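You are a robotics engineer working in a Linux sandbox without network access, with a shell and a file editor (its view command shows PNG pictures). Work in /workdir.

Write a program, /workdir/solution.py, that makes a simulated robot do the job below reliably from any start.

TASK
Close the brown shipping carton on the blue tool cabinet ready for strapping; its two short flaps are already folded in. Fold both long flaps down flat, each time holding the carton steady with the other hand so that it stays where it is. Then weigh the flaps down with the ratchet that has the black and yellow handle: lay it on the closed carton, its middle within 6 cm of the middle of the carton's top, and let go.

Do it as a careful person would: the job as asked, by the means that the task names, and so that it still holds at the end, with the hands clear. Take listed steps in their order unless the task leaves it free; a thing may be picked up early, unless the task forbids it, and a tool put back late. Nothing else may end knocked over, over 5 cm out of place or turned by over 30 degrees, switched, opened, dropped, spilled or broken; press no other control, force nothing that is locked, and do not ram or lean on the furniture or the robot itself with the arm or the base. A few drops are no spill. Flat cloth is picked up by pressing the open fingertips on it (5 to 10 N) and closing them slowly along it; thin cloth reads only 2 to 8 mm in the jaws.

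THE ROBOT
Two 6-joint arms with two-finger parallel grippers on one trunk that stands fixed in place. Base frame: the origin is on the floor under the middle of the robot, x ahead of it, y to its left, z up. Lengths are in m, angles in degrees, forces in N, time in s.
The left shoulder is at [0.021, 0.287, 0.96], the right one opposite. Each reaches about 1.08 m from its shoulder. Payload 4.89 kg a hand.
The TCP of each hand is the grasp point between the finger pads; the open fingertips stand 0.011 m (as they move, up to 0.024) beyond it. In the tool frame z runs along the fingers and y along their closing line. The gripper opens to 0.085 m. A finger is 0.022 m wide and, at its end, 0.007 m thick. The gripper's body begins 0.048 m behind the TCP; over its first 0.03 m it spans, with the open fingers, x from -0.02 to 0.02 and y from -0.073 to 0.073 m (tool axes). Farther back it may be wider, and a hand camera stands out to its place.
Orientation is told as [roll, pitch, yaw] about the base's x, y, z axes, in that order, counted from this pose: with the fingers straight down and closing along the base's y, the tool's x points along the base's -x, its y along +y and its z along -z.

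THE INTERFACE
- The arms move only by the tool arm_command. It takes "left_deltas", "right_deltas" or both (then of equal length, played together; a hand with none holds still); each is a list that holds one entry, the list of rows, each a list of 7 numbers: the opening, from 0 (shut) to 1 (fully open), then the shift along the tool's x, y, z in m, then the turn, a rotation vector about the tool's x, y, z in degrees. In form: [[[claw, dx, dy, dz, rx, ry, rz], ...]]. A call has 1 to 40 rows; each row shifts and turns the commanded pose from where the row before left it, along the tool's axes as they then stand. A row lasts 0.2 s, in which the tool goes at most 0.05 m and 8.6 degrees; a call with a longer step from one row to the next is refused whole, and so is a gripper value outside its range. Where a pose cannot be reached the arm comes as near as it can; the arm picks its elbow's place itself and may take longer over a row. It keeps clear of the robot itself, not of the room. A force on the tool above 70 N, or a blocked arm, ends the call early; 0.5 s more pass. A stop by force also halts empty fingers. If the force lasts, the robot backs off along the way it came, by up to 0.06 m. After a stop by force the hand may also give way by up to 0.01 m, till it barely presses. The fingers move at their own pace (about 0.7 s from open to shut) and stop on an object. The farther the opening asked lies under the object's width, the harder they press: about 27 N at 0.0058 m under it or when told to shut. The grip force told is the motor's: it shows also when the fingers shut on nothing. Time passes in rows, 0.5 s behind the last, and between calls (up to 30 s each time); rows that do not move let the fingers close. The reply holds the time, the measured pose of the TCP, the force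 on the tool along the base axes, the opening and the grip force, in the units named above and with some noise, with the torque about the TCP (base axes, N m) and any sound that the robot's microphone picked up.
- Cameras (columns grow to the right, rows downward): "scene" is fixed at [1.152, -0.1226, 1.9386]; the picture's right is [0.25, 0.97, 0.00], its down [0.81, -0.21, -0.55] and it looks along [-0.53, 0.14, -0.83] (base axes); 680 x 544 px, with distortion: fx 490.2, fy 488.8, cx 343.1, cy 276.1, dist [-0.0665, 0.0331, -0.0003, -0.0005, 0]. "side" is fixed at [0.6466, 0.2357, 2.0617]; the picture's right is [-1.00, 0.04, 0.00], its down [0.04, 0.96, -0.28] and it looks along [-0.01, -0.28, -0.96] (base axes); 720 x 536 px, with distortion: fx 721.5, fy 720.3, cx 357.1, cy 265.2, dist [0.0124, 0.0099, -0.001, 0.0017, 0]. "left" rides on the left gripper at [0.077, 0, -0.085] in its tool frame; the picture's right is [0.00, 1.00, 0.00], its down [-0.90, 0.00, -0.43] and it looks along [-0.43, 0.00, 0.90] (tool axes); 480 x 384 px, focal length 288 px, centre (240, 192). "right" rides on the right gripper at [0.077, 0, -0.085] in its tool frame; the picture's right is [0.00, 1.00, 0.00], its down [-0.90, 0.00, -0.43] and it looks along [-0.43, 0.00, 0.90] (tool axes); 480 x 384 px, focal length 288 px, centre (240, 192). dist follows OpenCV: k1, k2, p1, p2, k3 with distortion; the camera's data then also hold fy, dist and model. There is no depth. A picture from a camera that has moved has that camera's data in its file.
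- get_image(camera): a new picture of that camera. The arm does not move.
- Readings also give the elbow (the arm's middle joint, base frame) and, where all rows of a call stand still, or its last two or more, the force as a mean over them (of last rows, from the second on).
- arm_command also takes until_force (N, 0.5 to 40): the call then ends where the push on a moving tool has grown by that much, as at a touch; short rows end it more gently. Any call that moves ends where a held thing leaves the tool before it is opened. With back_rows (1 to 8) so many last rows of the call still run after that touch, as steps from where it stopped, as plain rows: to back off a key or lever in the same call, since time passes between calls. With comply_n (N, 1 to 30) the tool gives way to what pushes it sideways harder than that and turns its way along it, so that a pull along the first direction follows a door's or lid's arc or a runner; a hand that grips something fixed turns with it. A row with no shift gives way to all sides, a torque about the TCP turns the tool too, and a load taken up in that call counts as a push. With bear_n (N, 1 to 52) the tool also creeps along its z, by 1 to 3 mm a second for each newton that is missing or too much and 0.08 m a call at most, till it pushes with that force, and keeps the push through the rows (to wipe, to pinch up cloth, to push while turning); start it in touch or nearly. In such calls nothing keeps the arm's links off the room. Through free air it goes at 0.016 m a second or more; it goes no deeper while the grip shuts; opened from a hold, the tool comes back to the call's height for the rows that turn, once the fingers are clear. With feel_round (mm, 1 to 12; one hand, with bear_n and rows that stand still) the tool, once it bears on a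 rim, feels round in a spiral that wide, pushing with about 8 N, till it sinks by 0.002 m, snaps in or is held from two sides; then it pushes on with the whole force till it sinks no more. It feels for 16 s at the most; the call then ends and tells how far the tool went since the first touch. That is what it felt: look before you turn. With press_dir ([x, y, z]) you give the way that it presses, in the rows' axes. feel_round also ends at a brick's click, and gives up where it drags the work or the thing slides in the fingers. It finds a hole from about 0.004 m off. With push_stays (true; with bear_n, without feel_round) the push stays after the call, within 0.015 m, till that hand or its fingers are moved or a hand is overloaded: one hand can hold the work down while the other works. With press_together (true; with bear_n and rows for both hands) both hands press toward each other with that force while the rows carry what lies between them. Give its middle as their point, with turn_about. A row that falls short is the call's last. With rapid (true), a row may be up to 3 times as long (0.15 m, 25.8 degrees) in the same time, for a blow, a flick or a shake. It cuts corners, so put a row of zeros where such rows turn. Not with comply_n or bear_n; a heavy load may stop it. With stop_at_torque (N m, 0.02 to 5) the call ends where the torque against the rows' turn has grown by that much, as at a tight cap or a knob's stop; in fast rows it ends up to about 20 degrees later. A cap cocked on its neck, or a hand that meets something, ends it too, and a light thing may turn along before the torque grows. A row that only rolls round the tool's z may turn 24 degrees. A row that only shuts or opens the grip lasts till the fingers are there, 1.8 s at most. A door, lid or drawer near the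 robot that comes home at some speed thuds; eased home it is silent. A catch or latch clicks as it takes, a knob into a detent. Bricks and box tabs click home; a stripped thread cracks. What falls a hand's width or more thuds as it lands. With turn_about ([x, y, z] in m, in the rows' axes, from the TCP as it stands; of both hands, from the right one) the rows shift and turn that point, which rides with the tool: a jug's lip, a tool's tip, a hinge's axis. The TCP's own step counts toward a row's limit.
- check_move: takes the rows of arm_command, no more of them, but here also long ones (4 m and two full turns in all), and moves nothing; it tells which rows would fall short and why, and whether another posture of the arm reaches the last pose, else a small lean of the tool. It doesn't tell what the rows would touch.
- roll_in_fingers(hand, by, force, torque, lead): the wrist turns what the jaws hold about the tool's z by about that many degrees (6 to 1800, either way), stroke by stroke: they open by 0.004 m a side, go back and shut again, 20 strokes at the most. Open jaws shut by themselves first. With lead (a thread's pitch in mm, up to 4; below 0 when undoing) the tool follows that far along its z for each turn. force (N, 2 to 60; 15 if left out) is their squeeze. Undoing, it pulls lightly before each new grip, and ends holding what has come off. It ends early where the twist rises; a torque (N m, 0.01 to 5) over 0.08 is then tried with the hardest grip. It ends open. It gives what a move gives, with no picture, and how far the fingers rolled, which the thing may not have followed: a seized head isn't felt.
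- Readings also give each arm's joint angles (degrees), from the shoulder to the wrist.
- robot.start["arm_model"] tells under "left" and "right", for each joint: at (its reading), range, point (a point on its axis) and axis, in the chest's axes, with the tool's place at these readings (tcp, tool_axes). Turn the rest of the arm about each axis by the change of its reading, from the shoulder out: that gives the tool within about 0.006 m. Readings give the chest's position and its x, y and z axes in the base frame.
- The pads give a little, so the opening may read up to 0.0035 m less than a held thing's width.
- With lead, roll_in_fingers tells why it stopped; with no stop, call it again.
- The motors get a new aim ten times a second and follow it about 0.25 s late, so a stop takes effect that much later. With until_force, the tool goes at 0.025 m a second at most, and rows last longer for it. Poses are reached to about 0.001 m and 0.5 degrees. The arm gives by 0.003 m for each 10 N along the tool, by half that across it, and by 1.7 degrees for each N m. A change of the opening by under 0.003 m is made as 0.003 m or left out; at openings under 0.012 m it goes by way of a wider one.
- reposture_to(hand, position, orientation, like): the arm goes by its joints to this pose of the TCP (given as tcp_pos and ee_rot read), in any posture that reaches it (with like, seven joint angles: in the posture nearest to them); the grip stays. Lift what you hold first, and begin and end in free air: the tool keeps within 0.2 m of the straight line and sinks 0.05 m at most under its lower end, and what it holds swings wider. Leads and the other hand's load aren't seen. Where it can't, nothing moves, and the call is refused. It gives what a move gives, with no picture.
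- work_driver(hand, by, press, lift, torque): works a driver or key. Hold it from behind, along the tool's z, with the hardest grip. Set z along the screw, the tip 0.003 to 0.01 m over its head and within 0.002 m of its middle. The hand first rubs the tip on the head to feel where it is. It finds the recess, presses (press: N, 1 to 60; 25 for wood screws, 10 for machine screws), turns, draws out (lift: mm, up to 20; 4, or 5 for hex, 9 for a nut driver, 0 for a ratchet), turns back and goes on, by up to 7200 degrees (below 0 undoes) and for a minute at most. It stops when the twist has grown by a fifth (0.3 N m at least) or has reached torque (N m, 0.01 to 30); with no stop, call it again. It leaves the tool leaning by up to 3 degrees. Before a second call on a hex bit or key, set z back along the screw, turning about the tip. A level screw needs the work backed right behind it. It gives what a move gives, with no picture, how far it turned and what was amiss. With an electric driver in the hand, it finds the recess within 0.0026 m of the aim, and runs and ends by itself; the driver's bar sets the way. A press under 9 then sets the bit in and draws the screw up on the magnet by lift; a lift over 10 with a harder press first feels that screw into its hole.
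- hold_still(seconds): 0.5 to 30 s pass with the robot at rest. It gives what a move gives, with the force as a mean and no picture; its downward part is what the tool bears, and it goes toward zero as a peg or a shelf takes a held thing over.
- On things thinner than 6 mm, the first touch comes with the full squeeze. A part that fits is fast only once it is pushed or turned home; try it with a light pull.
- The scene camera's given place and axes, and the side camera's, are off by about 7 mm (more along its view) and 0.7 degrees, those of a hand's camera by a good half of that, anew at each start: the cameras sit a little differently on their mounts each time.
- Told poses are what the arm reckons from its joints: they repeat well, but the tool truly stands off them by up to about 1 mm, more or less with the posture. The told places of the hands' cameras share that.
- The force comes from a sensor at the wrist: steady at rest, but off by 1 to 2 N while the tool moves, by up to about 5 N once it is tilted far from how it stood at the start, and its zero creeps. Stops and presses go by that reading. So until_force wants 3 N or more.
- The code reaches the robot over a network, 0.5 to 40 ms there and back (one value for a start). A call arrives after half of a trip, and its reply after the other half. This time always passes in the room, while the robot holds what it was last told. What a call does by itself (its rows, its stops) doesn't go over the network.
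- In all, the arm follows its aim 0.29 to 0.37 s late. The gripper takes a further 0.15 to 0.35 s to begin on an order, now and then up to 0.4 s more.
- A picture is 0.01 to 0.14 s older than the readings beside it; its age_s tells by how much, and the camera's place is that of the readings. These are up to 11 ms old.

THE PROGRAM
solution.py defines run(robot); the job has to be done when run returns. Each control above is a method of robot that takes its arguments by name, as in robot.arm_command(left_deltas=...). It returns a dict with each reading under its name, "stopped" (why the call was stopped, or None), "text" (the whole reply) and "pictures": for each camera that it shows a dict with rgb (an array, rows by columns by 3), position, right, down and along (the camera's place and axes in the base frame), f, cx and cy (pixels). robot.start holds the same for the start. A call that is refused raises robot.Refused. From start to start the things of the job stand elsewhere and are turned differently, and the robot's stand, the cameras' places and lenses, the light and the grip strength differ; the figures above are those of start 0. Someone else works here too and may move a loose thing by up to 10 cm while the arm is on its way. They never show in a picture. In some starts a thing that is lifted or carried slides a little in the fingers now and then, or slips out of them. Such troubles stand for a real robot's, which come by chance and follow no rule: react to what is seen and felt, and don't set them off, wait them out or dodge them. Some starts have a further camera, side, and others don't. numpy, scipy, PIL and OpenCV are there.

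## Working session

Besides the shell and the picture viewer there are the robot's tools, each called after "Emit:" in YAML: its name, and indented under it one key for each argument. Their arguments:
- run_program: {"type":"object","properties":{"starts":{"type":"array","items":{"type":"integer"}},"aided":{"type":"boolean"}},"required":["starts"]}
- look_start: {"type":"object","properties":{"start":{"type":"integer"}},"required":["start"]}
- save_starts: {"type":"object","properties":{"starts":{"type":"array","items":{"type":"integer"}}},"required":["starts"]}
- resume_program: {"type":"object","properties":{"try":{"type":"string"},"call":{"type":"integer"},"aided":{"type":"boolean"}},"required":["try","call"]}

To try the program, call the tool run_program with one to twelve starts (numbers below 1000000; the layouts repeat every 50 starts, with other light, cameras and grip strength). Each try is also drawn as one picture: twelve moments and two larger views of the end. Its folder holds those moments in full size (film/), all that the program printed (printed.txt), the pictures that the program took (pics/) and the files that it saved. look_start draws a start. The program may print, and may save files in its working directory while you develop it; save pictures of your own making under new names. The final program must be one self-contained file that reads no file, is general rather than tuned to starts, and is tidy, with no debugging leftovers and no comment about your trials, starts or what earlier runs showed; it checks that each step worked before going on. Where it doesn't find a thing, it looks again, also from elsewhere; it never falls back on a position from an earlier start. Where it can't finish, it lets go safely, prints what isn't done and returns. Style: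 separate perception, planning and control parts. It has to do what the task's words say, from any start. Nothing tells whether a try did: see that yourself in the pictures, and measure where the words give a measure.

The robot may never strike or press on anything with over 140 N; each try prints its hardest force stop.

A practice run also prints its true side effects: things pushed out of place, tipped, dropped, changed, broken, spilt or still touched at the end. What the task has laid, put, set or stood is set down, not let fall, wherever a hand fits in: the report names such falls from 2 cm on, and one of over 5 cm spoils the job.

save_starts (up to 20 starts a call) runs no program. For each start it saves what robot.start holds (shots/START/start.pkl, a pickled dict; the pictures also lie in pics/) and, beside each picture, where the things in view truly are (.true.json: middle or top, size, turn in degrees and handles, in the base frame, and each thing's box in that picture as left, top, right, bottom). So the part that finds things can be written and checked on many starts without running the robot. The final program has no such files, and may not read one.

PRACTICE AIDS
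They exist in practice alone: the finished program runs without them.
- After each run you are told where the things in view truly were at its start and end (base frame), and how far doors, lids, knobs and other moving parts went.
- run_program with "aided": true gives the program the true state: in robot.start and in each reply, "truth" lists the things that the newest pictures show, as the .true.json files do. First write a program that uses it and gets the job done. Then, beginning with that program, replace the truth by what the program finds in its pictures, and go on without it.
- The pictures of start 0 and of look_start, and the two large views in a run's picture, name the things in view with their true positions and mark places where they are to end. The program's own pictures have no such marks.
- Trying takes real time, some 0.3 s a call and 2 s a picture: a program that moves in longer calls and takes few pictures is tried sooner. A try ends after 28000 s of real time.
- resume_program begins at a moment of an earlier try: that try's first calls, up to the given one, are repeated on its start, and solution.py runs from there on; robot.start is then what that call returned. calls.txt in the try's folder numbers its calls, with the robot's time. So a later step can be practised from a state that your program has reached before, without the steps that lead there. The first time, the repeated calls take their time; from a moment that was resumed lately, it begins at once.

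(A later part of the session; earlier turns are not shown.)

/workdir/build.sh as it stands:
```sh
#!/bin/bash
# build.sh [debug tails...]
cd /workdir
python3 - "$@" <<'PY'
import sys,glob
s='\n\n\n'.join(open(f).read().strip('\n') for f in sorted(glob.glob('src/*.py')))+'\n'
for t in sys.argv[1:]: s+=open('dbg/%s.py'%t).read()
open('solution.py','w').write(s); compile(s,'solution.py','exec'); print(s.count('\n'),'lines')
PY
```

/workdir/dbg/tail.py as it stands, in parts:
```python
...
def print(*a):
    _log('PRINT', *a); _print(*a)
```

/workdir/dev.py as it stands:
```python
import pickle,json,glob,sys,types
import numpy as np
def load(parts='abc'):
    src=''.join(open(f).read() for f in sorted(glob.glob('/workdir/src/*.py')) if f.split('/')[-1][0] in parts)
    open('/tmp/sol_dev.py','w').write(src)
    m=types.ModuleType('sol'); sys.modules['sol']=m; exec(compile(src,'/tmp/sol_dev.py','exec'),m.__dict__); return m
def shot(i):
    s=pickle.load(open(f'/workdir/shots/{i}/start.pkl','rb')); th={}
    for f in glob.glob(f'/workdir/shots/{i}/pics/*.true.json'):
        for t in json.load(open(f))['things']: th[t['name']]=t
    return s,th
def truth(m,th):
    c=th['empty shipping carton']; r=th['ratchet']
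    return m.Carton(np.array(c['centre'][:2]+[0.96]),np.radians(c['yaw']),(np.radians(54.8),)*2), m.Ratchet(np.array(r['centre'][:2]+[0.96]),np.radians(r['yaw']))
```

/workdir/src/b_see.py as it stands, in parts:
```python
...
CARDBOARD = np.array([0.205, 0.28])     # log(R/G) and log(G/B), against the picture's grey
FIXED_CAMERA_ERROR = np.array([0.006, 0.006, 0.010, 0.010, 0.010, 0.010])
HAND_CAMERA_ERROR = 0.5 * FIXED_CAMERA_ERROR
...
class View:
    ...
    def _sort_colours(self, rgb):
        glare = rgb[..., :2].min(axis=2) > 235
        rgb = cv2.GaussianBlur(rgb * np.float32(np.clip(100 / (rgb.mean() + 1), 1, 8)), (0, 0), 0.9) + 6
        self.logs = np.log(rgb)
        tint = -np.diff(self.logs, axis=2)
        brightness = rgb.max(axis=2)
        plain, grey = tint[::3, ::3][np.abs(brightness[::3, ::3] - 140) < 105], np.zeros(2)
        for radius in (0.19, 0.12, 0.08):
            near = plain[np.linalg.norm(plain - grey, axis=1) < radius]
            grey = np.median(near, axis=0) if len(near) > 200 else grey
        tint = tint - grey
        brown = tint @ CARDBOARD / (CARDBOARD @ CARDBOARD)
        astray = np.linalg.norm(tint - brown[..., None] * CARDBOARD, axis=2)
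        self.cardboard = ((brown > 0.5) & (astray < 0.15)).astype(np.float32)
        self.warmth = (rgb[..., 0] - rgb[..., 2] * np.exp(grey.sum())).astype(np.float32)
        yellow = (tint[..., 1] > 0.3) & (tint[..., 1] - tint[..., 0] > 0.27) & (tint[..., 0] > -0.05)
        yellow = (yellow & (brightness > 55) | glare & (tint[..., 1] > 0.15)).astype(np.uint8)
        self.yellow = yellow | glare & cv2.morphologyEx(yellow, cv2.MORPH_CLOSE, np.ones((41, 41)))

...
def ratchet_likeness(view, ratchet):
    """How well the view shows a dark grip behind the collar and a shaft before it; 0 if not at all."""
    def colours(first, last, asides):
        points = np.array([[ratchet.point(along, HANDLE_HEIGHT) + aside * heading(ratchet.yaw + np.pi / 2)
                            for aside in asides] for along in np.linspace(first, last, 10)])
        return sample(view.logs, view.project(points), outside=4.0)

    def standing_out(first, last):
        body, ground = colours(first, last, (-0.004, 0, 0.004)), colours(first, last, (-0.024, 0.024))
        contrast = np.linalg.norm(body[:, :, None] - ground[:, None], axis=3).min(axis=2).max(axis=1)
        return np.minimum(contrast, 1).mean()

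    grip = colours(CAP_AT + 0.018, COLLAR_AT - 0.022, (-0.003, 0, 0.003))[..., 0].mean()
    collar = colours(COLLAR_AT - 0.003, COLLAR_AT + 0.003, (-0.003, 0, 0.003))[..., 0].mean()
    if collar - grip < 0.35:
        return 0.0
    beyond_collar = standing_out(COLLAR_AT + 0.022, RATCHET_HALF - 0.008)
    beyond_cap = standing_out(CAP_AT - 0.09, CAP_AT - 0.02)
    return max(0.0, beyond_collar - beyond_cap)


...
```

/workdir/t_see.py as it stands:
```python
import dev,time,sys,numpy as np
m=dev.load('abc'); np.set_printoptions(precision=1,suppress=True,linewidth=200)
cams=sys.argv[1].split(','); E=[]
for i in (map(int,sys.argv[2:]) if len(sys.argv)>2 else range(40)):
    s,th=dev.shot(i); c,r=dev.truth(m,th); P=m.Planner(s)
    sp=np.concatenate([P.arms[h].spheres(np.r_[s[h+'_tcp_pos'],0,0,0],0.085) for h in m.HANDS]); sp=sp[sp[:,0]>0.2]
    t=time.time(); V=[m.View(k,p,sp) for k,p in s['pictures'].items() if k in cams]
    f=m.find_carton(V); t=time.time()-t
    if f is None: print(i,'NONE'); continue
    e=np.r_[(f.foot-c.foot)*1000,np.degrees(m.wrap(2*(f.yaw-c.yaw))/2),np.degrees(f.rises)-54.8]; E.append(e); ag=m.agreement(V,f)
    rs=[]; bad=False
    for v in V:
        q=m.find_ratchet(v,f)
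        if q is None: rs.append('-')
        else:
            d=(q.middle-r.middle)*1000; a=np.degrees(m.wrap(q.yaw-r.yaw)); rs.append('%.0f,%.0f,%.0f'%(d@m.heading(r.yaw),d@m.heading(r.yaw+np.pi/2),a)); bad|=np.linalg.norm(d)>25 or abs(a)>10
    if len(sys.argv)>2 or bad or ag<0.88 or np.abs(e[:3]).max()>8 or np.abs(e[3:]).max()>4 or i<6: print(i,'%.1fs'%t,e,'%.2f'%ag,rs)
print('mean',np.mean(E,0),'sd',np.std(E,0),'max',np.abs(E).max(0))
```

```bash
cd /workdir && python3 - <<'E'
import re
s=open('src/b_see.py').read()
s=s.replace("""    if collar - grip < 0.35:
        return 0.0""","""    if collar - grip < (0.1 if collar > np.log(GLARE) else 0.35):
        return 0.0""")
s=s.replace("glare = rgb[..., :2].min(axis=2) > 235","glare = rgb[..., :2].min(axis=2) > GLARE")
s=s.replace("FIXED_CAMERA_ERROR = np.array","GLARE = 235                             # brighter colours are washed out\nFIXED_CAMERA_ERROR = np.array",1)
open('src/b_see.py','w').write(s)
E
python3 t_dbg.py | tail -9; python3 - <<'E'
import dev
print([i for i in range(40) if 'side' not in dev.shot(i)[0]['pictures']])
E
grep -l "slipped" runs/*/log.txt runs/*/printed.txt; python3 t_see.py scene,left,right
```

```text
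 [226.63900709 163.29787234]
 [301.53177139 108.78878239]
 [474.0952381  191.5       ]] [0.04447103 0.02069474 0.02034396 0.00901804] 0.3693708916000154
  0.0 5.084238 5.5609055 0.18251525 0.7447658
  0.0 5.5085235 5.559691 0.0072158575 0.4521193
[[239.93418418  77.41341341]
 [248.66666667 174.12787587]] [0.02273673 0.02431557] 0.08498687994836275
  0.643448 5.0901284 5.5624647 0.9124774 0.2690294
  0.0 5.0787306 5.3190427 0.34870902 0.9441484
[]
runs/010_start2/log.txt
runs/011_start8/log.txt
runs/012_start11/log.txt
runs/010_start2/printed.txt
runs/011_start8/printed.txt
runs/012_start11/printed.txt
0 0.9s [ 2.8 -1.9  4.  -0.1  0.4  0. ] 0.99 ['-6,-3,-0', '-2,-1,2', '-']
1 0.8s [ 2.   3.9 -5.4  0.   0.  -0.1] 0.97 ['-', '-', '2,3,0']
2 0.8s [-0.3 -0.7  1.4  0.5 -0.1  0.7] 0.99 ['-1,-2,-2', '-', '3,1,-0']
3 0.8s [ 2.2 -0.6  0.7 -0.1  0.  -0.8] 1.00 ['-1,1,1', '-', '-9,-1,1']
4 0.8s [ 3.2 -1.7 -9.9 -0.3  1.6 -1.2] 0.98 ['-', '-', '6,-2,0']
5 0.8s [ 4.   0.6 -3.7  0.   0.4  0.5] 0.99 ['2,-0,0', '5,4,0', '4,2,0']
12 0.4s [-0.1  0.8  1.5 -0.5  1.   0.1] 1.00 ['10,-1,-1', '-1,-1,-2', '-100,7,176']
14 0.4s [-2.8 -4.5 -9.9  0.8 -0.   1.6] 0.97 ['-9,-3,0', '-7,-5,-0', '-1,0,1']
24 2.2s [ -2.9  -0.2   2.8  -0.8   0.4 -53.7] 0.87 ['-2,4,-1', '-', '0,-0,-0']
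30 2.3s [-3.7 -3.4  0.6  0.2  1.2  0.3] 0.81 ['-5,2,-0', '-5,8,2', '-']
35 0.8s [ 7.7  2.3 -8.6 -0.8  0.7  0.6] 0.99 ['-4,-7,-1', '-', '-7,-6,1']
mean [ 1.3 -0.6 -1.8 -0.   0.1 -1.2] sd [3.  2.1 3.7 0.4 0.8 8.4] max [ 7.7  4.5  9.9  0.9  2.3 53.7]
```

```bash
cd /workdir && for r in 010_start2 011_start8 012_start11; do echo == $r; grep -B6 -A8 "slipped" runs/$r/log.txt | cut -c1-210 | head -34; done
```

```text
== 010_start2
    [190] play right 10 [4.5] [ 631.1  162.  1026.3] [ 9.7 -7.5 51.4] w 42.0 F [0.5, 0.1, 0.2] o [0.5, -1.7, 2.2] 0.0 
  collar [2.2 0.8 0. ]
    [193] play right 9 [4.5] [632.1 161.6 987.4] [ 9.6 -7.7 52. ] w 42.0 F [0.9, -0.1, -0.2] o [0.2, -1.8, 2.1] 0.1 
  collar [3.3 2.8 0. ]
    [195] play right 4  [632.  161.5 987.5] [ 9.1 -7.6 52. ] w 15.6 F [0.3, -0.7, 0.5] o [0.2, -1.7, 2.2] 0.0 
    [200] play right 39  [ 663.3   39.7 1220.3] [11.3 -4.8 65.5] w 0.0 F [0.4, 0.6, -0.4] o [0.4, -1.7, 2.0] 0.0 stopped in row 23 (right hand): the held thing left the tool; the comm
PRINT Setback: the ratchet slipped out of the fingers stopped in row 23 (right hand): the held thing left the tool; the commanded pose is now the measured one.
    [204] play right 15  [ 389.8 -343.5 1442.5] [ 16.1 -36.2  23.7] w 85.2 F [0.8, -0.9, -0.5] o [-0.4, -1.9, 1.4] 0.0 
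[204] survey True [ 715.4 -199.2  959.3] 0.6 [0. 0.] agr 0.98 err [ 1.4 -0.2 -0.7  0.6] [-90.0, -90.0, -90.0, -90.0] F [[-0.4, -1.9, 1.4], [0.8, -0.9, -0.5]]
  ratchet scene None err 
  ratchet right None err 
  ratchet left (array([642. ,  32.1, 959.3]), '67') err [1.5 1.8 1.9]
  ratchet side (array([644.5,  30. , 959.3]), '64') err [ 0.6 -1.4 -1.3]
    [211] play right 23  [ 622.2   -6.6 1140.6] [  3.9  -2.  -59. ] w 85.2 F [0.2, 0.0, 0.3] o [0.2, -2.2, 1.7] 0.0 
  ratchet right (array([642. ,  30.1, 959.3]), '66') err [-0.4  1.   0.5]
--
    [218] play right 9 [4.5] [ 655.7   59.7 1025.5] [ 0.2 -0.2 65.6] w 42.4 F [0.0, 0.2, 0.5] o [0.4, -2.1, 1.5] 0.0 
  collar [2.  1.3 0. ]
    [221] play right 10 [4.5] [655.2  58.7 984.4] [-0.4 -0.1 65.6] w 42.4 F [-0.1, -0.4, -0.3] o [0.2, -1.8, 1.4] 0.0 
  collar [2.5 2.5 0. ]
    [223] play right 4  [655.1  58.7 984.5] [-0.4 -0.1 65.6] w 15.6 F [0.2, -0.3, 0.1] o [0.3, -2.0, 1.5] 0.0 
    [225] play right 27  [ 649.5   53.4 1068.2] [ 0.2 -0.2 65.6] w 0.0 F [0.0, -0.5, -0.4] o [0.2, -2.0, 2.0] 0.1 stopped in row 6 (right hand): the held thing left the tool; the comma
PRINT Setback: the ratchet slipped out of the fingers stopped in row 6 (right hand): the held thing left the tool; the commanded pose is now the measured one.
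    [229] play right 17  [ 390.  -342.9 1442.9] [ 16.1 -36.2  24.1] w 85.2 F [-0.9, -0.1, -0.7] o [-0.7, -1.8, 1.7] 0.1 
[229] survey True [ 715.5 -199.6  959.3] 0.6 [0. 0.] agr 0.98 err [ 1.5 -0.6 -0.7  0.6] [-90.0, -90.0, -90.0, -90.0] F [[-0.7, -1.8, 1.7], [-0.9, -0.1, -0.7]]
  ratchet scene None err 
  ratchet right None err 
  ratchet left (array([641.3,  31.5, 959.3]), '66') err [1.1 1.2 1.3]
  ratchet side (array([644. ,  29.3, 959.3]), '63') err [ 0.2 -2.1 -1.6]
    [235] play right 24  [ 622.3   -6.6 1140.3] [  3.9  -1.8 -59. ] w 85.2 F [0.8, -0.4, -0.7] o [0.0, -2.0, 1.6] 0.0 
  ratchet right (array([641.2,  29.7, 959.3]), '65') err [-0.6  0.6  0.5]
== 011_start8
    [153] play right 9 [6.0] [ 502.8   21.3 1024.9] [ -0.1  -0.1 -95.1] w 42.5 F [0.4, -0.2, 0.2] o [-1.0, 0.0, -0.5] 0.1 
  collar [-2.1  0.1  0. ]
    [156] play right 10 [6.0] [502.4  20.8 984.5] [ -0.1  -0.1 -95.1] w 42.5 F [0.3, -0.3, 0.2] o [-1.0, 0.2, -0.3] 0.0 
  collar [-2.1 -1.2  0. ]
    [158] play right 4  [502.8  20.6 984.6] [ -0.1  -0.2 -95.1] w 15.6 F [0.6, -0.2, 0.2] o [-0.9, 0.1, -0.6] 0.1 
    [160] play right 39  [ 503.2   20.7 1082. ] [  0.1   0.2 -95.1] w 0.0 F [0.0, -0.4, -0.3] o [-0.8, -0.2, -0.5] 0.1 stopped in row 6 (right hand): the held thing left the tool; the comma
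PRINT Setback: the ratchet slipped out of the fingers.
    [162] play right 8  [ 502.8   20.6 1217.8] [  0.1   0.3 -95.1] w 0.0 F [0.1, -0.4, -0.9] o [-0.8, 0.3, -0.5] 0.1 
    [167] play right 23  [ 384.5 -343.3 1425.1] [ 12.8 -27.5  25.4] w 0.0 F [0.0, -0.4, 0.8] o [-1.6, 0.3, -0.5] 0.1 
    [169] play right 4  [ 384.4 -343.2 1425.2] [ 12.8 -27.5  25.4] w 85.0 F [-0.2, -0.4, 0.5] o [-1.4, 0.2, -0.1] 0.1 
[169] survey True [ 591.  -246.5  959.3] -0.6 [0. 0.] agr 0.97 err [-1.  -0.5 -0.7  0.4] [-90.0, -90.0, -90.0, -90.0] F [[-1.4, 0.2, -0.1], [-0.2, -0.4, 0.5]]
  ratchet scene None err 
  ratchet right None err 
  ratchet left (array([500.1, -23.2, 959.3]), '85') err [-4.4  1.5  1. ]
  ratchet side (array([500.7, -19.6, 959.3]), '83') err [-0.7  1.3 -0.7]
--
    [187] play right 9 [6.0] [506.5  12.4 985.4] [ -0.1   0.  -96.8] w 42.5 F [0.1, -0.5, 0.1] o [-1.1, 0.2, -0.3] 0.1 
  collar [-1.6 -1.2  0. ]
    [189] play right 4  [506.   12.6 985.5] [ -0.2  -0.4 -96.8] w 15.6 F [0.5, -0.6, 0.3] o [-0.9, 0.0, -0.4] 0.1 
    [198] play right 39  [ 591.6 -215.2 1216.3] [  0.2  -0.1 -90.4] w 14.8 F [0.1, 0.1, -2.6] o [-1.1, 0.0, -0.4] 0.1 
[198] survey True [ 590.4 -245.4  959.3] -0.5 [0. 0.] agr 0.89 err [-1.6  0.6 -0.7  0.5] [-90.0, -90.0, -90.0, -90.0] F [[-1.1, 0.0, -0.4], [0.1, 0.1, -2.6]]
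    [200] play right 8 [6.0] [ 592.1 -215.  1188.5] [  0.    0.1 -90.8] w 0.0 F [0.1, 0.1, 0.6] o [-0.8, 0.0, -0.4] 0.1 stopped in row 8 (right hand): the held thing left the tool; the comma
PRINT Setback: the ratchet slipped out of the fingers.
    [202] play right 5  [ 591.2 -214.7 1253.1] [  0.    0.1 -90.8] w 0.0 F [-0.1, -0.2, -0.6] o [-1.2, 0.3, -0.4] 0.1 
    [207] play right 22  [ 386.2 -343.7 1424.1] [ 12.8 -27.2  25.9] w 0.0 F [-0.3, -0.3, 0.8] o [-1.0, 0.6, -0.3] 0.0 
    [209] play right 4  [ 386.4 -343.6 1424.1] [ 12.8 -27.1  25.9] w 85.0 F [0.2, -0.3, 0.6] o [-1.0, 0.4, -0.4] 0.1 
[209] survey True [ 591.4 -246.8  959.3] -0.6 [0. 0.] agr 0.96 err [-0.6 -0.8 -0.7  0.4] [-90.0, -90.0, -90.0, -90.0] F [[-1.0, 0.4, -0.4], [0.2, -0.3, 0.6]]
  ratchet scene (array([ 592.4, -255.5, 1147.3]), '91') err [ 0.5  0.6 -1.5]
  ratchet right (array([ 588.8, -257.5, 1147.3]), '92') err [-1.4  4.2  0.4]
  ratchet left None err 
  ratchet side (array([ 591.7, -257.4, 1147.3]), '92') err [-1.3  1.3 -0.2]
== 012_start11
    [412] play right 9 [6.0] [ 564.6  129.7 1025.3] [-0.4  0.1 95.5] w 42.4 F [-0.4, 0.9, 0.5] o [2.7, -0.1, 3.4] 0.0 
  collar [5.1 1.5 0. ]
    [414] play right 10 [6.0] [565.  132.2 984.9] [ 0.1 -0.1 95. ] w 42.4 F [0.1, 1.1, 0.2] o [2.7, -0.2, 3.3] 0.0 
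  collar [-1.2  3.7  0. ]
    [416] play right 4  [565.  132.3 985.2] [ 0.1 -0.1 94.9] w 16.1 F [-0.8, 1.2, 2.7] o [2.5, 0.3, 3.1] 0.0 
    [418] play right 39  [ 564.   130.4 1068. ] [ 0.1  0.  95.6] w 0.0 F [0.0, 1.0, -0.1] o [2.9, 0.1, 3.3] 0.0 stopped in row 6 (right hand): the held thing left the tool; the comma
PRINT Setback: the ratchet slipped out of the fingers.
    [420] play right 9  [ 564.8  131.6 1218.3] [ 0.1  0.  95.6] w 0.0 F [0.0, 0.3, -0.5] o [2.6, 0.5, 3.2] 0.1 
    [424] play right 15  [ 383.2 -338.3 1431. ] [ 18.9 -27.8  34.4] w 0.0 F [-1.0, 0.8, -0.4] o [2.4, 0.1, 2.9] 0.1 
    [426] play right 4  [ 383.2 -338.4 1431.5] [ 19.  -27.7  34.4] w 84.8 F [-0.3, 0.9, -0.5] o [2.2, 0.2, 3.1] 0.1 
[426] survey True [ 604.4 -189.9  959.6] 2.8 [0. 0.] agr 0.89 err [-1.6 -0.9 -0.4 -0.2] [-90.0, -90.0, -90.0, -90.0] F [[2.2, 0.2, 3.1], [-0.3, 0.9, -0.5]]
  ratchet scene (array([538.8,  91.4, 959.6]), '100') err [ 1.9  3.  -0.2]
  ratchet right None err 
  ratchet left None err 
  ratchet side (array([541. ,  88.6, 959.6]), '100') err [-1.2  1.2 -0.2]
```

```bash
cd /workdir && ./build.sh tail; cat t_moved.py; cat t_rake.py
```

```text
1342 lines
import dev,time,sys,numpy as np
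m=dev.load('ac'); np.set_printoptions(precision=2,suppress=True,linewidth=200)
rng=np.random.default_rng(1); N=0; bad=[]
for i in range(40):
    s,th=dev.shot(i); c,r=dev.truth(m,th); P=m.Planner(s); c=m.replace(c,rises=(0,0))
    oth={h:P.arms[m.OTHER[h]].spheres(P.watch(m.OTHER[h],c,c.top),0.085) for h in m.HANDS}
    wall=lambda q:min(c.body().distance(q.point(a,0.02)) for a in np.linspace(-0.09,0.09,7))
    far=lambda q:min(np.linalg.norm((q.point(0.032,0)-P.arms[h].base)[:2]) for h in m.HANDS)
    out=[]
    for k in range(int(sys.argv[1])):
        q=m.Ratchet(r.middle+rng.uniform(0.05,0.1)*m.heading(rng.uniform(0,6.283)),r.yaw+rng.uniform(-0.45,0.45))
        if wall(q)<0.022: continue
        N+=1
        if next(P.transfers(q,c,oth),None) is None: out.append('(r%.2f w%.3f)'%(far(q),c.body().distance(q.point(0.032,0.02)))); bad.append(i)
    if out: print(i,'r%.2f w%.3f'%(far(r),wall(r)),*out)
print(len(bad),'of',N)
import dev,time,sys,numpy as np
m=dev.load('ac'); np.set_printoptions(precision=3,suppress=True,linewidth=200)
def test(i,q):
    s,th=dev.shot(i); c,r=dev.truth(m,th); P=m.Planner(s); c=m.replace(c,rises=(0,0))
    oth={h:P.arms[m.OTHER[h]].spheres(P.watch(m.OTHER[h],c,c.top),0.085) for h in m.HANDS}
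    q=q(c,r); t=time.time()
    if next(P.transfers(q,c,oth),None): return 'T'
    R=P.rakes(q,c,oth)
    R=next((k for k in R if P.route(k.hand,P.watch(k.hand,c,c.top),m.shifted(k.behind,m.HOVER*m.UP+0.012*k.way),0,c,oth[k.hand]) is not None),None)
    return 'none' if R is None else 'R%s%.0f,%.0f(%.0fs)'%(R.hand[0],np.degrees(np.hypot(*R.behind[3:5])),100*R.length,time.time()-t)
print([test(0,lambda c,r:m.Ratchet(np.array([x,-0.217,0.96]),np.radians(105))) for x in (0.93,0.969,1.0,1.03)])
for i in (1,2,3,6,17,27):
    def q(c,r,d):
        v=r.middle-c.foot; a,b=v@c.along/m.HALF_LENGTH,v@c.across/m.HALF_WIDTH
        if abs(a)>abs(b): return m.Ratchet(c.point(np.sign(a)*(m.HALF_LENGTH+d),0,0),c.yaw+np.pi/2)
        return m.Ratchet(c.point(0,np.sign(b)*(m.HALF_WIDTH+d),0),c.yaw)
    print(i,[test(i,lambda c,r:q(c,r,d)) for d in (0.012,0.017,0.025,0.04,0.05)])
```

Emit:
run_program:
  starts: [18,20,22,24,26,27,30,34,36,39]
  aided: true

```text
start 18: the program ran to its end; ended at 193 s after 102 calls; force stops 0; side effects: none; picture: runs/015_start18/film.png
truly, at the start (base frame, m): empty shipping carton middle [0.665, -0.251, 1.051], turned -81.0 degrees; empty shipping carton front flap middle [0.586, -0.264, 1.192], turned to -35.3 degrees (shut -90.0, open 60.0); empty shipping carton back flap middle [0.744, -0.239, 1.193], turned to -35.1 degrees (shut -90.0, open 60.0); ratchet middle [0.542, 0.033, 0.976], turned -137.0 degrees; empty shipping carton left flap middle [0.648, -0.147, 1.142], turned to -90.0 degrees (shut -90.0, open 60.0); empty shipping carton right flap middle [0.682, -0.356, 1.142], turned to -90.0 degrees (shut -90.0, open 60.0)
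truly, at the end (base frame, m): empty shipping carton middle [0.666, -0.252, 1.051], turned -81.0 degrees; empty shipping carton front flap middle [0.61, -0.261, 1.147], turned to -90.0 degrees (shut -90.0, open 60.0); empty shipping carton back flap middle [0.722, -0.243, 1.147], turned to -90.0 degrees (shut -90.0, open 60.0); ratchet middle [0.666, -0.249, 1.165], turned -171.0 degrees; empty shipping carton right flap middle [0.683, -0.357, 1.142], turned to -90.0 degrees (shut -90.0, open 60.0); empty shipping carton left flap middle [0.649, -0.148, 1.142], turned to -90.0 degrees (shut -90.0, open 60.0)
truly, parts that move: empty shipping carton front flap turns from -90 (shut) to 60 (open) degrees: -35.3 at the start, -90 to -35.3 on the way, -90 at the end; empty shipping carton back flap turns from -90 (shut) to 60 (open) degrees: -35.1 at the start, -90 to -35.1 on the way, -90 at the end; empty shipping carton left flap turns from -90 (shut) to 60 (open) degrees: -90 at the start, -90 to -90 on the way, -90 at the end; empty shipping carton right flap turns from -90 (shut) to 60 (open) degrees: -90 at the start, -90 to -90 on the way, -90 at the end; top tool cabinet drawer slides from 0 (shut) to 375 (open) mm: 0 at the start, 0 to 0 on the way, 0 at the end; second tool cabinet drawer slides from 0 (shut) to 375 (open) mm: 0 at the start, 0 to 0 on the way, 0 at the end
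Done: the carton is closed and the ratchet lies on it.

start 20: the program ran to its end; ended at 197 s after 102 calls; force stops 0; side effects: none; picture: runs/015_start20/film.png
truly, at the start (base frame, m): empty shipping carton middle [0.636, -0.115, 1.051], turned -79.0 degrees; empty shipping carton front flap middle [0.557, -0.13, 1.192], turned to -35.2 degrees (shut -90.0, open 60.0); empty shipping carton back flap middle [0.715, -0.1, 1.192], turned to -35.2 degrees (shut -90.0, open 60.0); ratchet middle [0.558, 0.17, 0.976], turned 151.0 degrees; empty shipping carton left flap middle [0.616, -0.011, 1.142], turned to -90.0 degrees (shut -90.0, open 60.0); empty shipping carton right flap middle [0.656, -0.219, 1.142], turned to -90.0 degrees (shut -90.0, open 60.0)
truly, at the end (base frame, m): empty shipping carton middle [0.637, -0.118, 1.051], turned -79.0 degrees; empty shipping carton front flap middle [0.581, -0.128, 1.147], turned to -90.0 degrees (shut -90.0, open 60.0); empty shipping carton back flap middle [0.692, -0.107, 1.147], turned to -90.0 degrees (shut -90.0, open 60.0); ratchet middle [0.645, -0.118, 1.165], turned -168.0 degrees; empty shipping carton right flap middle [0.657, -0.222, 1.142], turned to -90.0 degrees (shut -90.0, open 60.0)
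truly, parts that move: empty shipping carton front flap turns from -90 (shut) to 60 (open) degrees: -35.2 at the start, -90 to -35.2 on the way, -90 at the end; empty shipping carton back flap turns from -90 (shut) to 60 (open) degrees: -35.2 at the start, -90 to -35.2 on the way, -90 at the end; empty shipping carton left flap turns from -90 (shut) to 60 (open) degrees: -90 at the start, -90 to -90 on the way, -90 at the end; empty shipping carton right flap turns from -90 (shut) to 60 (open) degrees: -90 at the start, -90 to -90 on the way, -90 at the end; top tool cabinet drawer slides from 0 (shut) to 375 (open) mm: 0 at the start, 0 to 0 on the way, 0 at the end
Done: the carton is closed and the ratchet lies on it.

start 22: the program ran to its end; ended at 199 s after 102 calls; force stops 0; side effects: none; picture: runs/015_start22/film.png
truly, at the start (base frame, m): empty shipping carton middle [0.598, -0.272, 1.051], turned 17.0 degrees; empty shipping carton front flap middle [0.621, -0.349, 1.192], turned to -35.2 degrees (shut -90.0, open 60.0); empty shipping carton back flap middle [0.575, -0.196, 1.192], turned to -35.3 degrees (shut -90.0, open 60.0); ratchet middle [0.587, -0.003, 0.976], turned -63.0 degrees; empty shipping carton left flap middle [0.496, -0.303, 1.142], turned to -90.0 degrees (shut -90.0, open 60.0); aluminium block middle [0.54, -0.289, 1.016], turned -73.0 degrees; empty shipping carton right flap middle [0.699, -0.242, 1.142], turned to -90.0 degrees (shut -90.0, open 60.0)
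truly, at the end (base frame, m): empty shipping carton middle [0.599, -0.274, 1.051], turned 17.0 degrees; empty shipping carton front flap middle [0.615, -0.328, 1.147], turned to -90.0 degrees (shut -90.0, open 60.0); empty shipping carton back flap middle [0.582, -0.22, 1.147], turned to -90.0 degrees (shut -90.0, open 60.0); ratchet middle [0.594, -0.276, 1.165], turned -72.0 degrees; empty shipping carton left flap middle [0.498, -0.305, 1.142], turned to -90.0 degrees (shut -90.0, open 60.0); empty shipping carton right flap middle [0.7, -0.243, 1.142], turned to -90.0 degrees (shut -90.0, open 60.0); spray bottle trigger middle [0.476, 0.564, 1.105], turned to -0.0 degrees (shut 0.0, open 20.0)
truly, parts that move: empty shipping carton front flap turns from -90 (shut) to 60 (open) degrees: -35.2 at the start, -90 to -35.2 on the way, -90 at the end; empty shipping carton back flap turns from -90 (shut) to 60 (open) degrees: -35.3 at the start, -90 to -35.3 on the way, -90 at the end; empty shipping carton left flap turns from -90 (shut) to 60 (open) degrees: -90 at the start, -90 to -90 on the way, -90 at the end; empty shipping carton right flap turns from -90 (shut) to 60 (open) degrees: -90 at the start, -90 to -90 on the way, -90 at the end; spray bottle trigger turns from 0 (shut) to 20 (open) degrees: -0 at the start, -0 to -0 on the way, -0 at the end; top tool cabinet drawer slides from 0 (shut) to 375 (open) mm: 0 at the start, 0 to 0 on the way, 0 at the end; second tool cabinet drawer slides from 0 (shut) to 375 (open) mm: 0 at the start, 0 to 0 on the way, 0 at the end; third tool cabinet drawer slides from 0 (shut) to 375 (open) mm: 0 at the start, 0 to 0 on the way, 0 at the end
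Done: the carton is closed and the ratchet lies on it.

start 24: the program ran to its end; ended at 225 s after 116 calls; force stops 0; side effects: none; picture: runs/015_start24/film.png
truly, at the start (base frame, m): empty shipping carton middle [0.752, -0.156, 1.051], turned -88.0 degrees; empty shipping carton front flap middle [0.672, -0.158, 1.192], turned to -35.2 degrees (shut -90.0, open 60.0); empty shipping carton back flap middle [0.832, -0.154, 1.192], turned to -35.2 degrees (shut -90.0, open 60.0); ratchet middle [0.65, 0.222, 0.976], turned 12.0 degrees; empty shipping carton right flap middle [0.755, -0.262, 1.142], turned to -90.0 degrees (shut -90.0, open 60.0)
truly, at the end (base frame, m): empty shipping carton middle [0.753, -0.158, 1.051], turned -89.0 degrees; empty shipping carton front flap middle [0.697, -0.159, 1.147], turned to -90.0 degrees (shut -90.0, open 60.0); empty shipping carton back flap middle [0.81, -0.156, 1.147], turned to -90.0 degrees (shut -90.0, open 60.0); ratchet middle [0.751, -0.161, 1.165], turned -179.0 degrees
truly, parts that move: empty shipping carton front flap turns from -90 (shut) to 60 (open) degrees: -35.2 at the start, -90 to -35.2 on the way, -90 at the end; empty shipping carton back flap turns from -90 (shut) to 60 (open) degrees: -35.2 at the start, -90 to -35.2 on the way, -90 at the end; empty shipping carton right flap turns from -90 (shut) to 60 (open) degrees: -90 at the start, -90 to -90 on the way, -90 at the end; empty shipping carton left flap turns from -90 (shut) to 60 (open) degrees: -90 at the start, -90 to -90 on the way, -90 at the end; top tool cabinet drawer slides from 0 (shut) to 375 (open) mm: 0 at the start, 0 to 0 on the way, 0 at the end; second tool cabinet drawer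 slides from 0 (shut) to 375 (open) mm: 0 at the start, 0 to 0 on the way, 0 at the end; third tool cabinet drawer slides from 0 (shut) to 375 (open) mm: 0 at the start, 0 to 0 on the way, 0 at the end; spray bottle trigger turns from 0 (shut) to 20 (open) degrees: -0 at the start, -0 to -0 on the way, -0 at the end
Setback: the ratchet has been moved.
Done: the carton is closed and the ratchet lies on it.

start 26: the program ran to its end; ended at 194 s after 102 calls; force stops 0; side effects: none; picture: runs/015_start26/film.png
truly, at the start (base frame, m): empty shipping carton middle [0.544, -0.155, 1.051], turned 82.0 degrees; empty shipping carton front flap middle [0.623, -0.165, 1.192], turned to -35.2 degrees (shut -90.0, open 60.0); empty shipping carton back flap middle [0.465, -0.144, 1.192], turned to -35.2 degrees (shut -90.0, open 60.0); ratchet middle [0.506, 0.12, 0.976], turned 39.0 degrees; empty shipping carton left flap middle [0.53, -0.26, 1.142], turned to -90.0 degrees (shut -90.0, open 60.0); empty shipping carton right flap middle [0.558, -0.05, 1.142], turned to -90.0 degrees (shut -90.0, open 60.0); aluminium block middle [0.536, -0.214, 1.016], turned -8.0 degrees; aluminium block middle [0.552, -0.095, 1.016], turned -8.0 degrees
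truly, at the end (base frame, m): empty shipping carton middle [0.546, -0.154, 1.051], turned 82.0 degrees; empty shipping carton front flap middle [0.602, -0.162, 1.147], turned to -90.0 degrees (shut -90.0, open 60.0); empty shipping carton back flap middle [0.49, -0.146, 1.147], turned to -90.0 degrees (shut -90.0, open 60.0); ratchet middle [0.545, -0.155, 1.165], turned -7.0 degrees; empty shipping carton left flap middle [0.531, -0.259, 1.142], turned to -90.0 degrees (shut -90.0, open 60.0); empty shipping carton right flap middle [0.56, -0.049, 1.142], turned to -90.0 degrees (shut -90.0, open 60.0)
truly, parts that move: empty shipping carton front flap turns from -90 (shut) to 60 (open) degrees: -35.2 at the start, -90 to -35.2 on the way, -90 at the end; empty shipping carton back flap turns from -90 (shut) to 60 (open) degrees: -35.2 at the start, -90 to -35.2 on the way, -90 at the end; empty shipping carton left flap turns from -90 (shut) to 60 (open) degrees: -90 at the start, -90 to -90 on the way, -90 at the end; empty shipping carton right flap turns from -90 (shut) to 60 (open) degrees: -90 at the start, -90 to -90 on the way, -90 at the end; top tool cabinet drawer slides from 0 (shut) to 375 (open) mm: 0 at the start, 0 to 0 on the way, 0 at the end
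Done: the carton is closed and the ratchet lies on it.

start 27: the program ran to its end; ended at 187 s after 102 calls; force stops 0; side effects: none; picture: runs/015_start27/film.png
truly, at the start (base frame, m): empty shipping carton middle [0.848, 0.058, 1.051], turned -166.0 degrees; empty shipping carton front flap middle [0.828, 0.135, 1.192], turned to -35.2 degrees (shut -90.0, open 60.0); empty shipping carton back flap middle [0.868, -0.02, 1.192], turned to -35.2 degrees (shut -90.0, open 60.0); ratchet middle [0.884, -0.152, 0.976], turned 175.0 degrees
truly, at the end (base frame, m): empty shipping carton middle [0.85, 0.057, 1.051], turned -166.0 degrees; empty shipping carton front flap middle [0.836, 0.112, 1.147], turned to -90.0 degrees (shut -90.0, open 60.0); empty shipping carton back flap middle [0.864, 0.002, 1.147], turned to -90.0 degrees (shut -90.0, open 60.0); ratchet middle [0.831, 0.036, 1.165], turned 145.0 degrees
truly, parts that move: empty shipping carton front flap turns from -90 (shut) to 60 (open) degrees: -35.2 at the start, -90 to -35.2 on the way, -90 at the end; empty shipping carton back flap turns from -90 (shut) to 60 (open) degrees: -35.2 at the start, -90 to -35.2 on the way, -90 at the end; empty shipping carton right flap turns from -90 (shut) to 60 (open) degrees: -90 at the start, -90 to -90 on the way, -90 at the end; top tool cabinet drawer slides from 0 (shut) to 375 (open) mm: 0 at the start, 0 to 0 on the way, 0 at the end; empty shipping carton left flap turns from -90 (shut) to 60 (open) degrees: -90 at the start, -90 to -90 on the way, -90 at the end; second tool cabinet drawer slides from 0 (shut) to 375 (open) mm: 0 at the start, 0 to 0 on the way, 0 at the end; third tool cabinet drawer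 slides from 0 (shut) to 375 (open) mm: 0 at the start, 0 to 0 on the way, 0 at the end
Done: the carton is closed and the ratchet lies on it.

start 30: the program ran to its end; ended at 203 s after 132 calls; force stops 0; side effects: none; picture: runs/015_start30/film.png
truly, at the start (base frame, m): empty shipping carton middle [0.85, 0.088, 1.051], turned 0.0 degrees; empty shipping carton front flap middle [0.85, 0.008, 1.192], turned to -35.2 degrees (shut -90.0, open 60.0); empty shipping carton back flap middle [0.85, 0.168, 1.192], turned to -35.2 degrees (shut -90.0, open 60.0); ratchet middle [0.889, -0.172, 0.976], turned 76.0 degrees
truly, at the end (base frame, m): empty shipping carton middle [0.854, 0.088, 1.051], turned 0.0 degrees; empty shipping carton front flap middle [0.854, 0.031, 1.147], turned to -90.0 degrees (shut -90.0, open 60.0); empty shipping carton back flap middle [0.854, 0.144, 1.147], turned to -90.0 degrees (shut -90.0, open 60.0); ratchet middle [0.853, 0.081, 1.165], turned 50.0 degrees
truly, parts that move: empty shipping carton front flap turns from -90 (shut) to 60 (open) degrees: -35.2 at the start, -90 to -35.2 on the way, -90 at the end; empty shipping carton back flap turns from -90 (shut) to 60 (open) degrees: -35.2 at the start, -90 to -35.2 on the way, -90 at the end; empty shipping carton left flap turns from -90 (shut) to 60 (open) degrees: -90 at the start, -90 to -90 on the way, -90 at the end; top tool cabinet drawer slides from 0 (shut) to 375 (open) mm: 0 at the start, 0 to 0 on the way, 0 at the end; empty shipping carton right flap turns from -90 (shut) to 60 (open) degrees: -90 at the start, -90 to -90 on the way, -90 at the end; second tool cabinet drawer slides from 0 (shut) to 375 (open) mm: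 0 at the start, 0 to 0 on the way, 0 at the end; third tool cabinet drawer slides from 0 (shut) to 375 (open) mm: 0 at the start, 0 to 0 on the way, 0 at the end
Done: the carton is closed and the ratchet lies on it.

start 34: the program ran to its end; ended at 236 s after 125 calls; force stops 0; side effects: none; picture: runs/015_start34/film.png
truly, at the start (base frame, m): empty shipping carton middle [0.65, -0.313, 1.051], turned -180.0 degrees; empty shipping carton front flap middle [0.65, -0.233, 1.192], turned to -35.2 degrees (shut -90.0, open 60.0); empty shipping carton back flap middle [0.65, -0.393, 1.192], turned to -35.2 degrees (shut -90.0, open 60.0); ratchet middle [0.594, 0.144, 0.976], turned -1.0 degrees; empty shipping carton right flap middle [0.544, -0.313, 1.142], turned to -90.0 degrees (shut -90.0, open 60.0); aluminium block middle [0.59, -0.313, 1.016], turned 90.0 degrees; empty shipping carton left flap middle [0.756, -0.313, 1.142], turned to -90.0 degrees (shut -90.0, open 60.0)
truly, at the end (base frame, m): empty shipping carton middle [0.653, -0.312, 1.051], turned 180.0 degrees; empty shipping carton front flap middle [0.653, -0.256, 1.147], turned to -90.0 degrees (shut -90.0, open 60.0); empty shipping carton back flap middle [0.653, -0.369, 1.147], turned to -90.0 degrees (shut -90.0, open 60.0); ratchet middle [0.652, -0.315, 1.165], turned -90.0 degrees; empty shipping carton right flap middle [0.547, -0.312, 1.142], turned to -90.0 degrees (shut -90.0, open 60.0)
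truly, parts that move: empty shipping carton front flap turns from -90 (shut) to 60 (open) degrees: -35.2 at the start, -90 to -35.2 on the way, -90 at the end; empty shipping carton back flap turns from -90 (shut) to 60 (open) degrees: -35.2 at the start, -90 to -35.2 on the way, -90 at the end; empty shipping carton right flap turns from -90 (shut) to 60 (open) degrees: -90 at the start, -90 to -90 on the way, -90 at the end; empty shipping carton left flap turns from -90 (shut) to 60 (open) degrees: -90 at the start, -90 to -90 on the way, -90 at the end; top tool cabinet drawer slides from 0 (shut) to 375 (open) mm: 0 at the start, 0 to 0 on the way, 0 at the end
Setback: the holding hand got no firm hold.
Done: the carton is closed and the ratchet lies on it.

start 36: the program ran to its end; ended at 201 s after 102 calls; force stops 0; side effects: none; picture: runs/015_start36/film.png
truly, at the start (base frame, m): empty shipping carton middle [0.67, -0.27, 1.051], turned -2.0 degrees; empty shipping carton front flap middle [0.667, -0.35, 1.192], turned to -35.2 degrees (shut -90.0, open 60.0); empty shipping carton back flap middle [0.673, -0.19, 1.192], turned to -35.2 degrees (shut -90.0, open 60.0); ratchet middle [0.597, 0.089, 0.976], turned 125.0 degrees; empty shipping carton left flap middle [0.564, -0.267, 1.142], turned to -90.0 degrees (shut -90.0, open 60.0)
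truly, at the end (base frame, m): empty shipping carton middle [0.672, -0.27, 1.051], turned -2.0 degrees; empty shipping carton front flap middle [0.671, -0.326, 1.147], turned to -90.0 degrees (shut -90.0, open 60.0); empty shipping carton back flap middle [0.674, -0.213, 1.147], turned to -90.0 degrees (shut -90.0, open 60.0); ratchet middle [0.676, -0.266, 1.165], turned 88.0 degrees; empty shipping carton left flap middle [0.567, -0.266, 1.142], turned to -90.0 degrees (shut -90.0, open 60.0); spray bottle trigger middle [0.476, 0.564, 1.105], turned to -0.0 degrees (shut 0.0, open 20.0)
truly, parts that move: empty shipping carton front flap turns from -90 (shut) to 60 (open) degrees: -35.2 at the start, -90 to -35.2 on the way, -90 at the end; empty shipping carton back flap turns from -90 (shut) to 60 (open) degrees: -35.2 at the start, -90 to -35.2 on the way, -90 at the end; empty shipping carton left flap turns from -90 (shut) to 60 (open) degrees: -90 at the start, -90 to -90 on the way, -90 at the end; spray bottle trigger turns from 0 (shut) to 20 (open) degrees: -0 at the start, -0 to -0 on the way, -0 at the end; empty shipping carton right flap turns from -90 (shut) to 60 (open) degrees: -90 at the start, -90 to -90 on the way, -90 at the end; top tool cabinet drawer slides from 0 (shut) to 375 (open) mm: 0 at the start, 0 to 0 on the way, 0 at the end
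Done: the carton is closed and the ratchet lies on it.

start 39: the program ran to its end; ended at 227 s after 119 calls; force stops 0; side effects: none; picture: runs/015_start39/film.png
truly, at the start (base frame, m): empty shipping carton middle [0.612, -0.041, 1.051], turned -92.0 degrees; empty shipping carton front flap middle [0.532, -0.037, 1.192], turned to -35.2 degrees (shut -90.0, open 60.0); empty shipping carton back flap middle [0.692, -0.044, 1.192], turned to -35.2 degrees (shut -90.0, open 60.0); ratchet middle [0.63, 0.19, 0.976], turned -172.0 degrees; empty shipping carton right flap middle [0.607, -0.147, 1.142], turned to -90.0 degrees (shut -90.0, open 60.0); empty shipping carton left flap middle [0.617, 0.065, 1.142], turned to -90.0 degrees (shut -90.0, open 60.0); aluminium block middle [0.609, -0.101, 1.016], turned 178.0 degrees
truly, at the end (base frame, m): empty shipping carton middle [0.613, -0.042, 1.051], turned -93.0 degrees; empty shipping carton front flap middle [0.557, -0.04, 1.147], turned to -90.0 degrees (shut -90.0, open 60.0); empty shipping carton back flap middle [0.67, -0.045, 1.147], turned to -90.0 degrees (shut -90.0, open 60.0); ratchet middle [0.615, -0.042, 1.165], turned 177.0 degrees; empty shipping carton right flap middle [0.608, -0.148, 1.142], turned to -90.0 degrees (shut -90.0, open 60.0); spray bottle trigger middle [0.476, 0.564, 1.105], turned to -0.0 degrees (shut 0.0, open 20.0)
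truly, parts that move: empty shipping carton front flap turns from -90 (shut) to 60 (open) degrees: -35.2 at the start, -90 to -35.2 on the way, -90 at the end; empty shipping carton back flap turns from -90 (shut) to 60 (open) degrees: -35.2 at the start, -90 to -35.2 on the way, -90 at the end; empty shipping carton right flap turns from -90 (shut) to 60 (open) degrees: -90 at the start, -90 to -90 on the way, -90 at the end; empty shipping carton left flap turns from -90 (shut) to 60 (open) degrees: -90 at the start, -90 to -90 on the way, -90 at the end; spray bottle trigger turns from 0 (shut) to 20 (open) degrees: -0 at the start, -0 to -0 on the way, -0 at the end; top tool cabinet drawer slides from 0 (shut) to 375 (open) mm: 0 at the start, 0 to 0 on the way, 0 at the end
Setback: the ratchet slipped out of the fingers.
Done: the carton is closed and the ratchet lies on it.
```

```bash
cd /workdir && python3 lg.py 015; grep -B12 -A3 "no firm hold" runs/015_start34/log.txt | cut -c1-230; grep -n "survey" runs/015_start30/log.txt | cut -c1-200; cut -c1-100 runs/015_start30/calls.txt | awk '{print $0}' | sed -n 1,30p
```

```text
18 | l t54 seat 2,6 F 4.5,6.9 >0.7,7.8 lv -0.2 | l t45 seat 2,1 F 8.2,6.8 >7.2,7.2 lv -0.1 R[-2.1 -0.6 0.3] c3.9 c5.0 **Done: the carton is closed and the rat
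20 | l t54 seat -2,2 F 5.2,8.2 >2.0,8.3 lv -1.1 | l t45 seat -2,2 F 5.4,5.8 >1.9,8.0 lv -0.9 R[0.1 7. 0.1] c2.9 c2.1 **Done: the carton is closed and the rat
22 | r t63 seat 5,2 F 3.0,7.3 >0.1,8.5 lv -0.2 | l t45 seat 0,2 F 6.0,7.1 >3.0,7.3 lv 0.2 R[-1.4 -0.8 -0.2] c2.9 c3.8 **Done: the carton is closed and the rat
24 | l t54 seat -3,2 F 5.2,6.7 >2.3,8.1 lv -0.3 | l t45 seat 2,2 F 5.9,5.7 >2.2,8.4 lv -0.4 R[0.9 4.2 0.3] c73.7 **the ratchet has been moved. R[-1.3 0. 0.4] c0.5 c0.5 **Done: the carton is closed and the rat
26 | r t54 seat 1,3 F 4.7,7.5 >1.4,7.5 lv 0.0 | l t45 seat 2,1 F 4.6,7.3 >3.3,8.8 lv 0.4 R[-2.5 2.6 0.1] c2.4 c2.3 **Done: the carton is closed and the rat
27 | r t54 seat 1,2 F 4.6,6.6 >2.9,7.9 lv -0.9 | l t45 seat -5,1 F 4.6,7.4 >1.4,7.5 lv -1.0 R[2.4 1.5 0.7] c2.2 c2.6 **Done: the carton is closed and the rat
30 | r t54 seat -3,6 F 4.5,7.0 >1.8,8.9 lv -1.3 | l t45 seat -2,1 F 4.7,7.6 >2.0,8.1 lv -0.2 R[ 2.6 2.9 -0.1] c3.4 c3.4 **Done: the carton is closed and the rat
34 **the holding hand got no firm hold. | l t63 seat -2,3 F 3.3,7.3 >2.2,7.8 lv -1.1 | r t45 seat 1,1 F 5.5,7.6 >2.0,7.6 lv -1.3 R[ 0.5 -2.1 -0.1] c2.7 c3.3 **Done: the carton is closed and the rat
36 | l t63 seat -2,-2 F 3.3,7.6 >1.6,7.7 lv -0.7 | r t45 seat -2,1 F 5.2,7.7 >1.8,7.5 lv -1.1 R[-2.3 3.3 0.1] c8.3 c8.8 **Done: the carton is closed and the rat
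39 | l t54 seat -0,-2 F 4.7,7.0 >2.4,8.8 lv 0.6 | l t45 seat 2,-1 F 4.5,7.1 >1.7,7.5 lv 0.8 R[2.4 1.5 0.1] c0.6 c0.9 **the ratchet slipped out of the fingers R[ 2.8 2.2 -0.3] c0.6 c0.7 **Done: the carton is closed and the rat
    [13] play left 4  [ 374.2  325.3 1466.6] [-48.  -20.7 -66.5] w 55.3 F [0.3, 0.7, 0.8] o [-0.2, 0.6, 1.0] 0.0 
    [17] play left 18  [ 420.6 -273.7 1161.8] [  0.4 -53.9 -90. ] w 55.3 F [1.4, 1.4, -1.8] o [0.6, 0.8, 0.5] 0.0 
[17] survey True [ 655.5 -311.9  956.5] -0.0 [55.4 54.7] agr 0.96 err [ 5.5  1.1 -3.5 -0. ] [-35.2, -35.2, -90.0, -90.0] F [[1.4, 1.4, -1.8], [0.6, 0.8, 0.5]]
    [21] play left 10 [6.0] [ 461.7 -275.1 1145.9] [ -0.4 -53.9 -90.2] w 55.3 F [1.0, 0.6, -1.3] o [0.6, 0.6, 1.0] 0.1 
    force left [ 0.9  0.9 -1.3]
    [28] play left 39 [3.5] [ 486.6 -275.7 1144.6] [ -0.4 -53.8 -90.2] w 55.6 F [0.0, 0.6, -1.7] o [0.4, 0.7, 0.6] 0.0 stopped in row 26 (left hand): the force on the tool changed by as muc
    [29] play left 2  [ 483.5 -275.1 1144.8] [ -0.4 -53.9 -90.2] w 55.3 F [1.7, 0.5, -1.7] o [0.3, 0.7, 0.8] 0.0 
    [33] play left 32 [3.5] [ 483.1 -275.1 1131.9] [ -0.4 -54.  -90.2] w 55.6 F [1.6, 0.9, 0.3] o [0.5, 0.7, 0.7] 0.1 stopped in row 16 (left hand): the force on the tool changed by as muc
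    [34] play left 2  [ 486.3 -275.7 1134.3] [ -0.4 -53.9 -90.2] w 55.3 F [0.8, 0.6, -1.4] o [0.3, 0.6, 0.9] 0.0 
    [36] play left 4  [ 485.4 -275.2 1133.9] [ -0.3 -53.6 -90.1] w 52.4 F [-0.5, 1.0, -0.2] o [0.6, 0.1, 1.0] 0.1 stopped in row 4 (left hand): the held thing left the tool; the comman
    [38] play left 10 [7.011450658889878] [ 485.2 -274.8 1134. ] [ -0.5 -53.9 -90. ] w 52.0 F [-1.2, 0.3, 1.8] o [0.3, 0.4, 1.2] 0.1 stopped in row 6 (left hand): the held thing left the tool; the comman
    force left [-1.4  0.7  1.5]
PRINT Setback: the holding hand got no firm hold.
    [41] play left 4  [ 486.3 -274.7 1132.9] [ -0.5 -53.9 -90. ] w 60.8 F [0.8, 0.9, -1.5] o [0.5, 0.0, 0.7] 0.2 
    [43] play left 5  [ 421.3 -274.9 1165. ] [ -0.2 -54.  -90.2] w 60.8 F [1.2, 0.8, -1.7] o [0.4, 0.5, 1.2] 0.0 
    [47] play left 18  [ 373.4  325.5 1465.1] [-47.4 -21.3 -66.2] w 60.8 F [0.0, 0.5, 0.8] o [-0.4, 0.3, 1.1] 0.0 
1:[0] survey True [849.2  84.8 958.3] 0.3 [55.8 54.3] agr 0.89 err [-0.8 -3.2 -1.7  0.3] [-35.2, -35.2] F [[0.0, 0.0, 0.0], [0.0, 0.0, 0.0]]
4:[9] survey True [853.4  82.3 953.5] -0.0 [55.2 54.7] agr 0.89 err [ 3.4 -5.7 -6.5 -0. ] [-35.2, -35.2] F [[-0.3, -0.5, 0.7], [-1.7, -0.1, -0.4]]
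7:[22] survey True [853.4  82.8 957. ] -0.1 [55.  55.1] agr 0.90 err [ 3.4 -5.2 -3.  -0.1] [-35.2, -35.2, -90.0, -90.0] F [[0.0, -0.4, 0.9], [-0.5, -1.6, 0.0]]
17:[43] survey True [853.3  83.3 957.6] -0.0 [54.9 53.6] agr 0.90 err [ 2.3 -4.7 -2.4 -0. ] [-35.4, -35.4, -90.0, -90.0] F [[0.2, -0.4, 0.9], [-5.0, -1.5, 6.5]]
31:[78] survey True [854.   83.  958.7] -0.1 [53.9  0.1] agr 0.89 err [ 2.  -5.  -1.3 -0.1] [-35.9, -90.0, -90.0, -90.0] F [[-0.2, -0.3, 1.5], [-1.2, 0.7, -1.3]]
34:[90] survey True [855.6  89.6 958.7] -0.2 [55.4  0. ] agr 0.88 err [ 3.6  1.6 -1.3 -0.2] [-35.9, -90.0, -90.0, -90.0] F [[-1.4, -1.0, 1.5], [-1.3, 1.2, 0.0]]
44:[115] survey True [855.9  89.8 958.7] -0.3 [55.5  0. ] agr 0.88 err [ 3.9  1.8 -1.3 -0.3] [-36.0, -90.0, -90.0, -90.0] F [[-6.6, 0.4, 9.0], [-0.9, 0.6, 0.1]]
58:[151] survey True [854.5  82.2 959.8] -0.1 [0. 0.] agr 0.93 err [ 0.5 -5.8 -0.2 -0.1] [-90.0, -90.0, -90.0, -90.0] F [[-0.2, -0.7, 1.5], [-2.0, 0.3, 0.2]]
73:[180] survey True [853.4  88.3 959.8] 0.1 [0. 0.] agr 0.86 err [-0.6  0.3 -0.2  0.1] [-90.0, -90.0, -90.0, -90.0] F [[0.1, -0.4, 1.6], [-1.2, 0.3, -3.0]]
80:[203] survey True [854.5  82.1 959.8] -0.0 [0. 0.] agr 0.91 err [ 0.5 -5.9 -0.2 -0. ] [-90.0, -90.0, -90.0, -90.0] F [[-0.5, -0.9, 1.0], [-1.2, 0.9, -0.7]]
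1 0.1 s get_image
2 0.2 s get_image
3 0.2 s get_image
4 0.3 s get_image
5 0.6 s get_image
6 0.7 s get_image
7 0.9 s get_image
8 5.0 s arm_command
9 8.7 s arm_command
10 8.7 s get_image
11 8.8 s get_image
12 8.8 s get_image
13 8.9 s get_image
14 9.1 s get_image
15 9.2 s get_image
16 9.4 s get_image
17 15.6 s arm_command
18 21.8 s arm_command
19 21.9 s get_image
20 21.9 s get_image
21 22.0 s get_image
22 22.1 s get_image
23 22.2 s get_image
24 22.4 s get_image
25 22.5 s get_image
26 25.9 s arm_command
27 27.0 s hold_still
28 32.5 s arm_command
29 33.5 s arm_command
30 36.6 s arm_command
```

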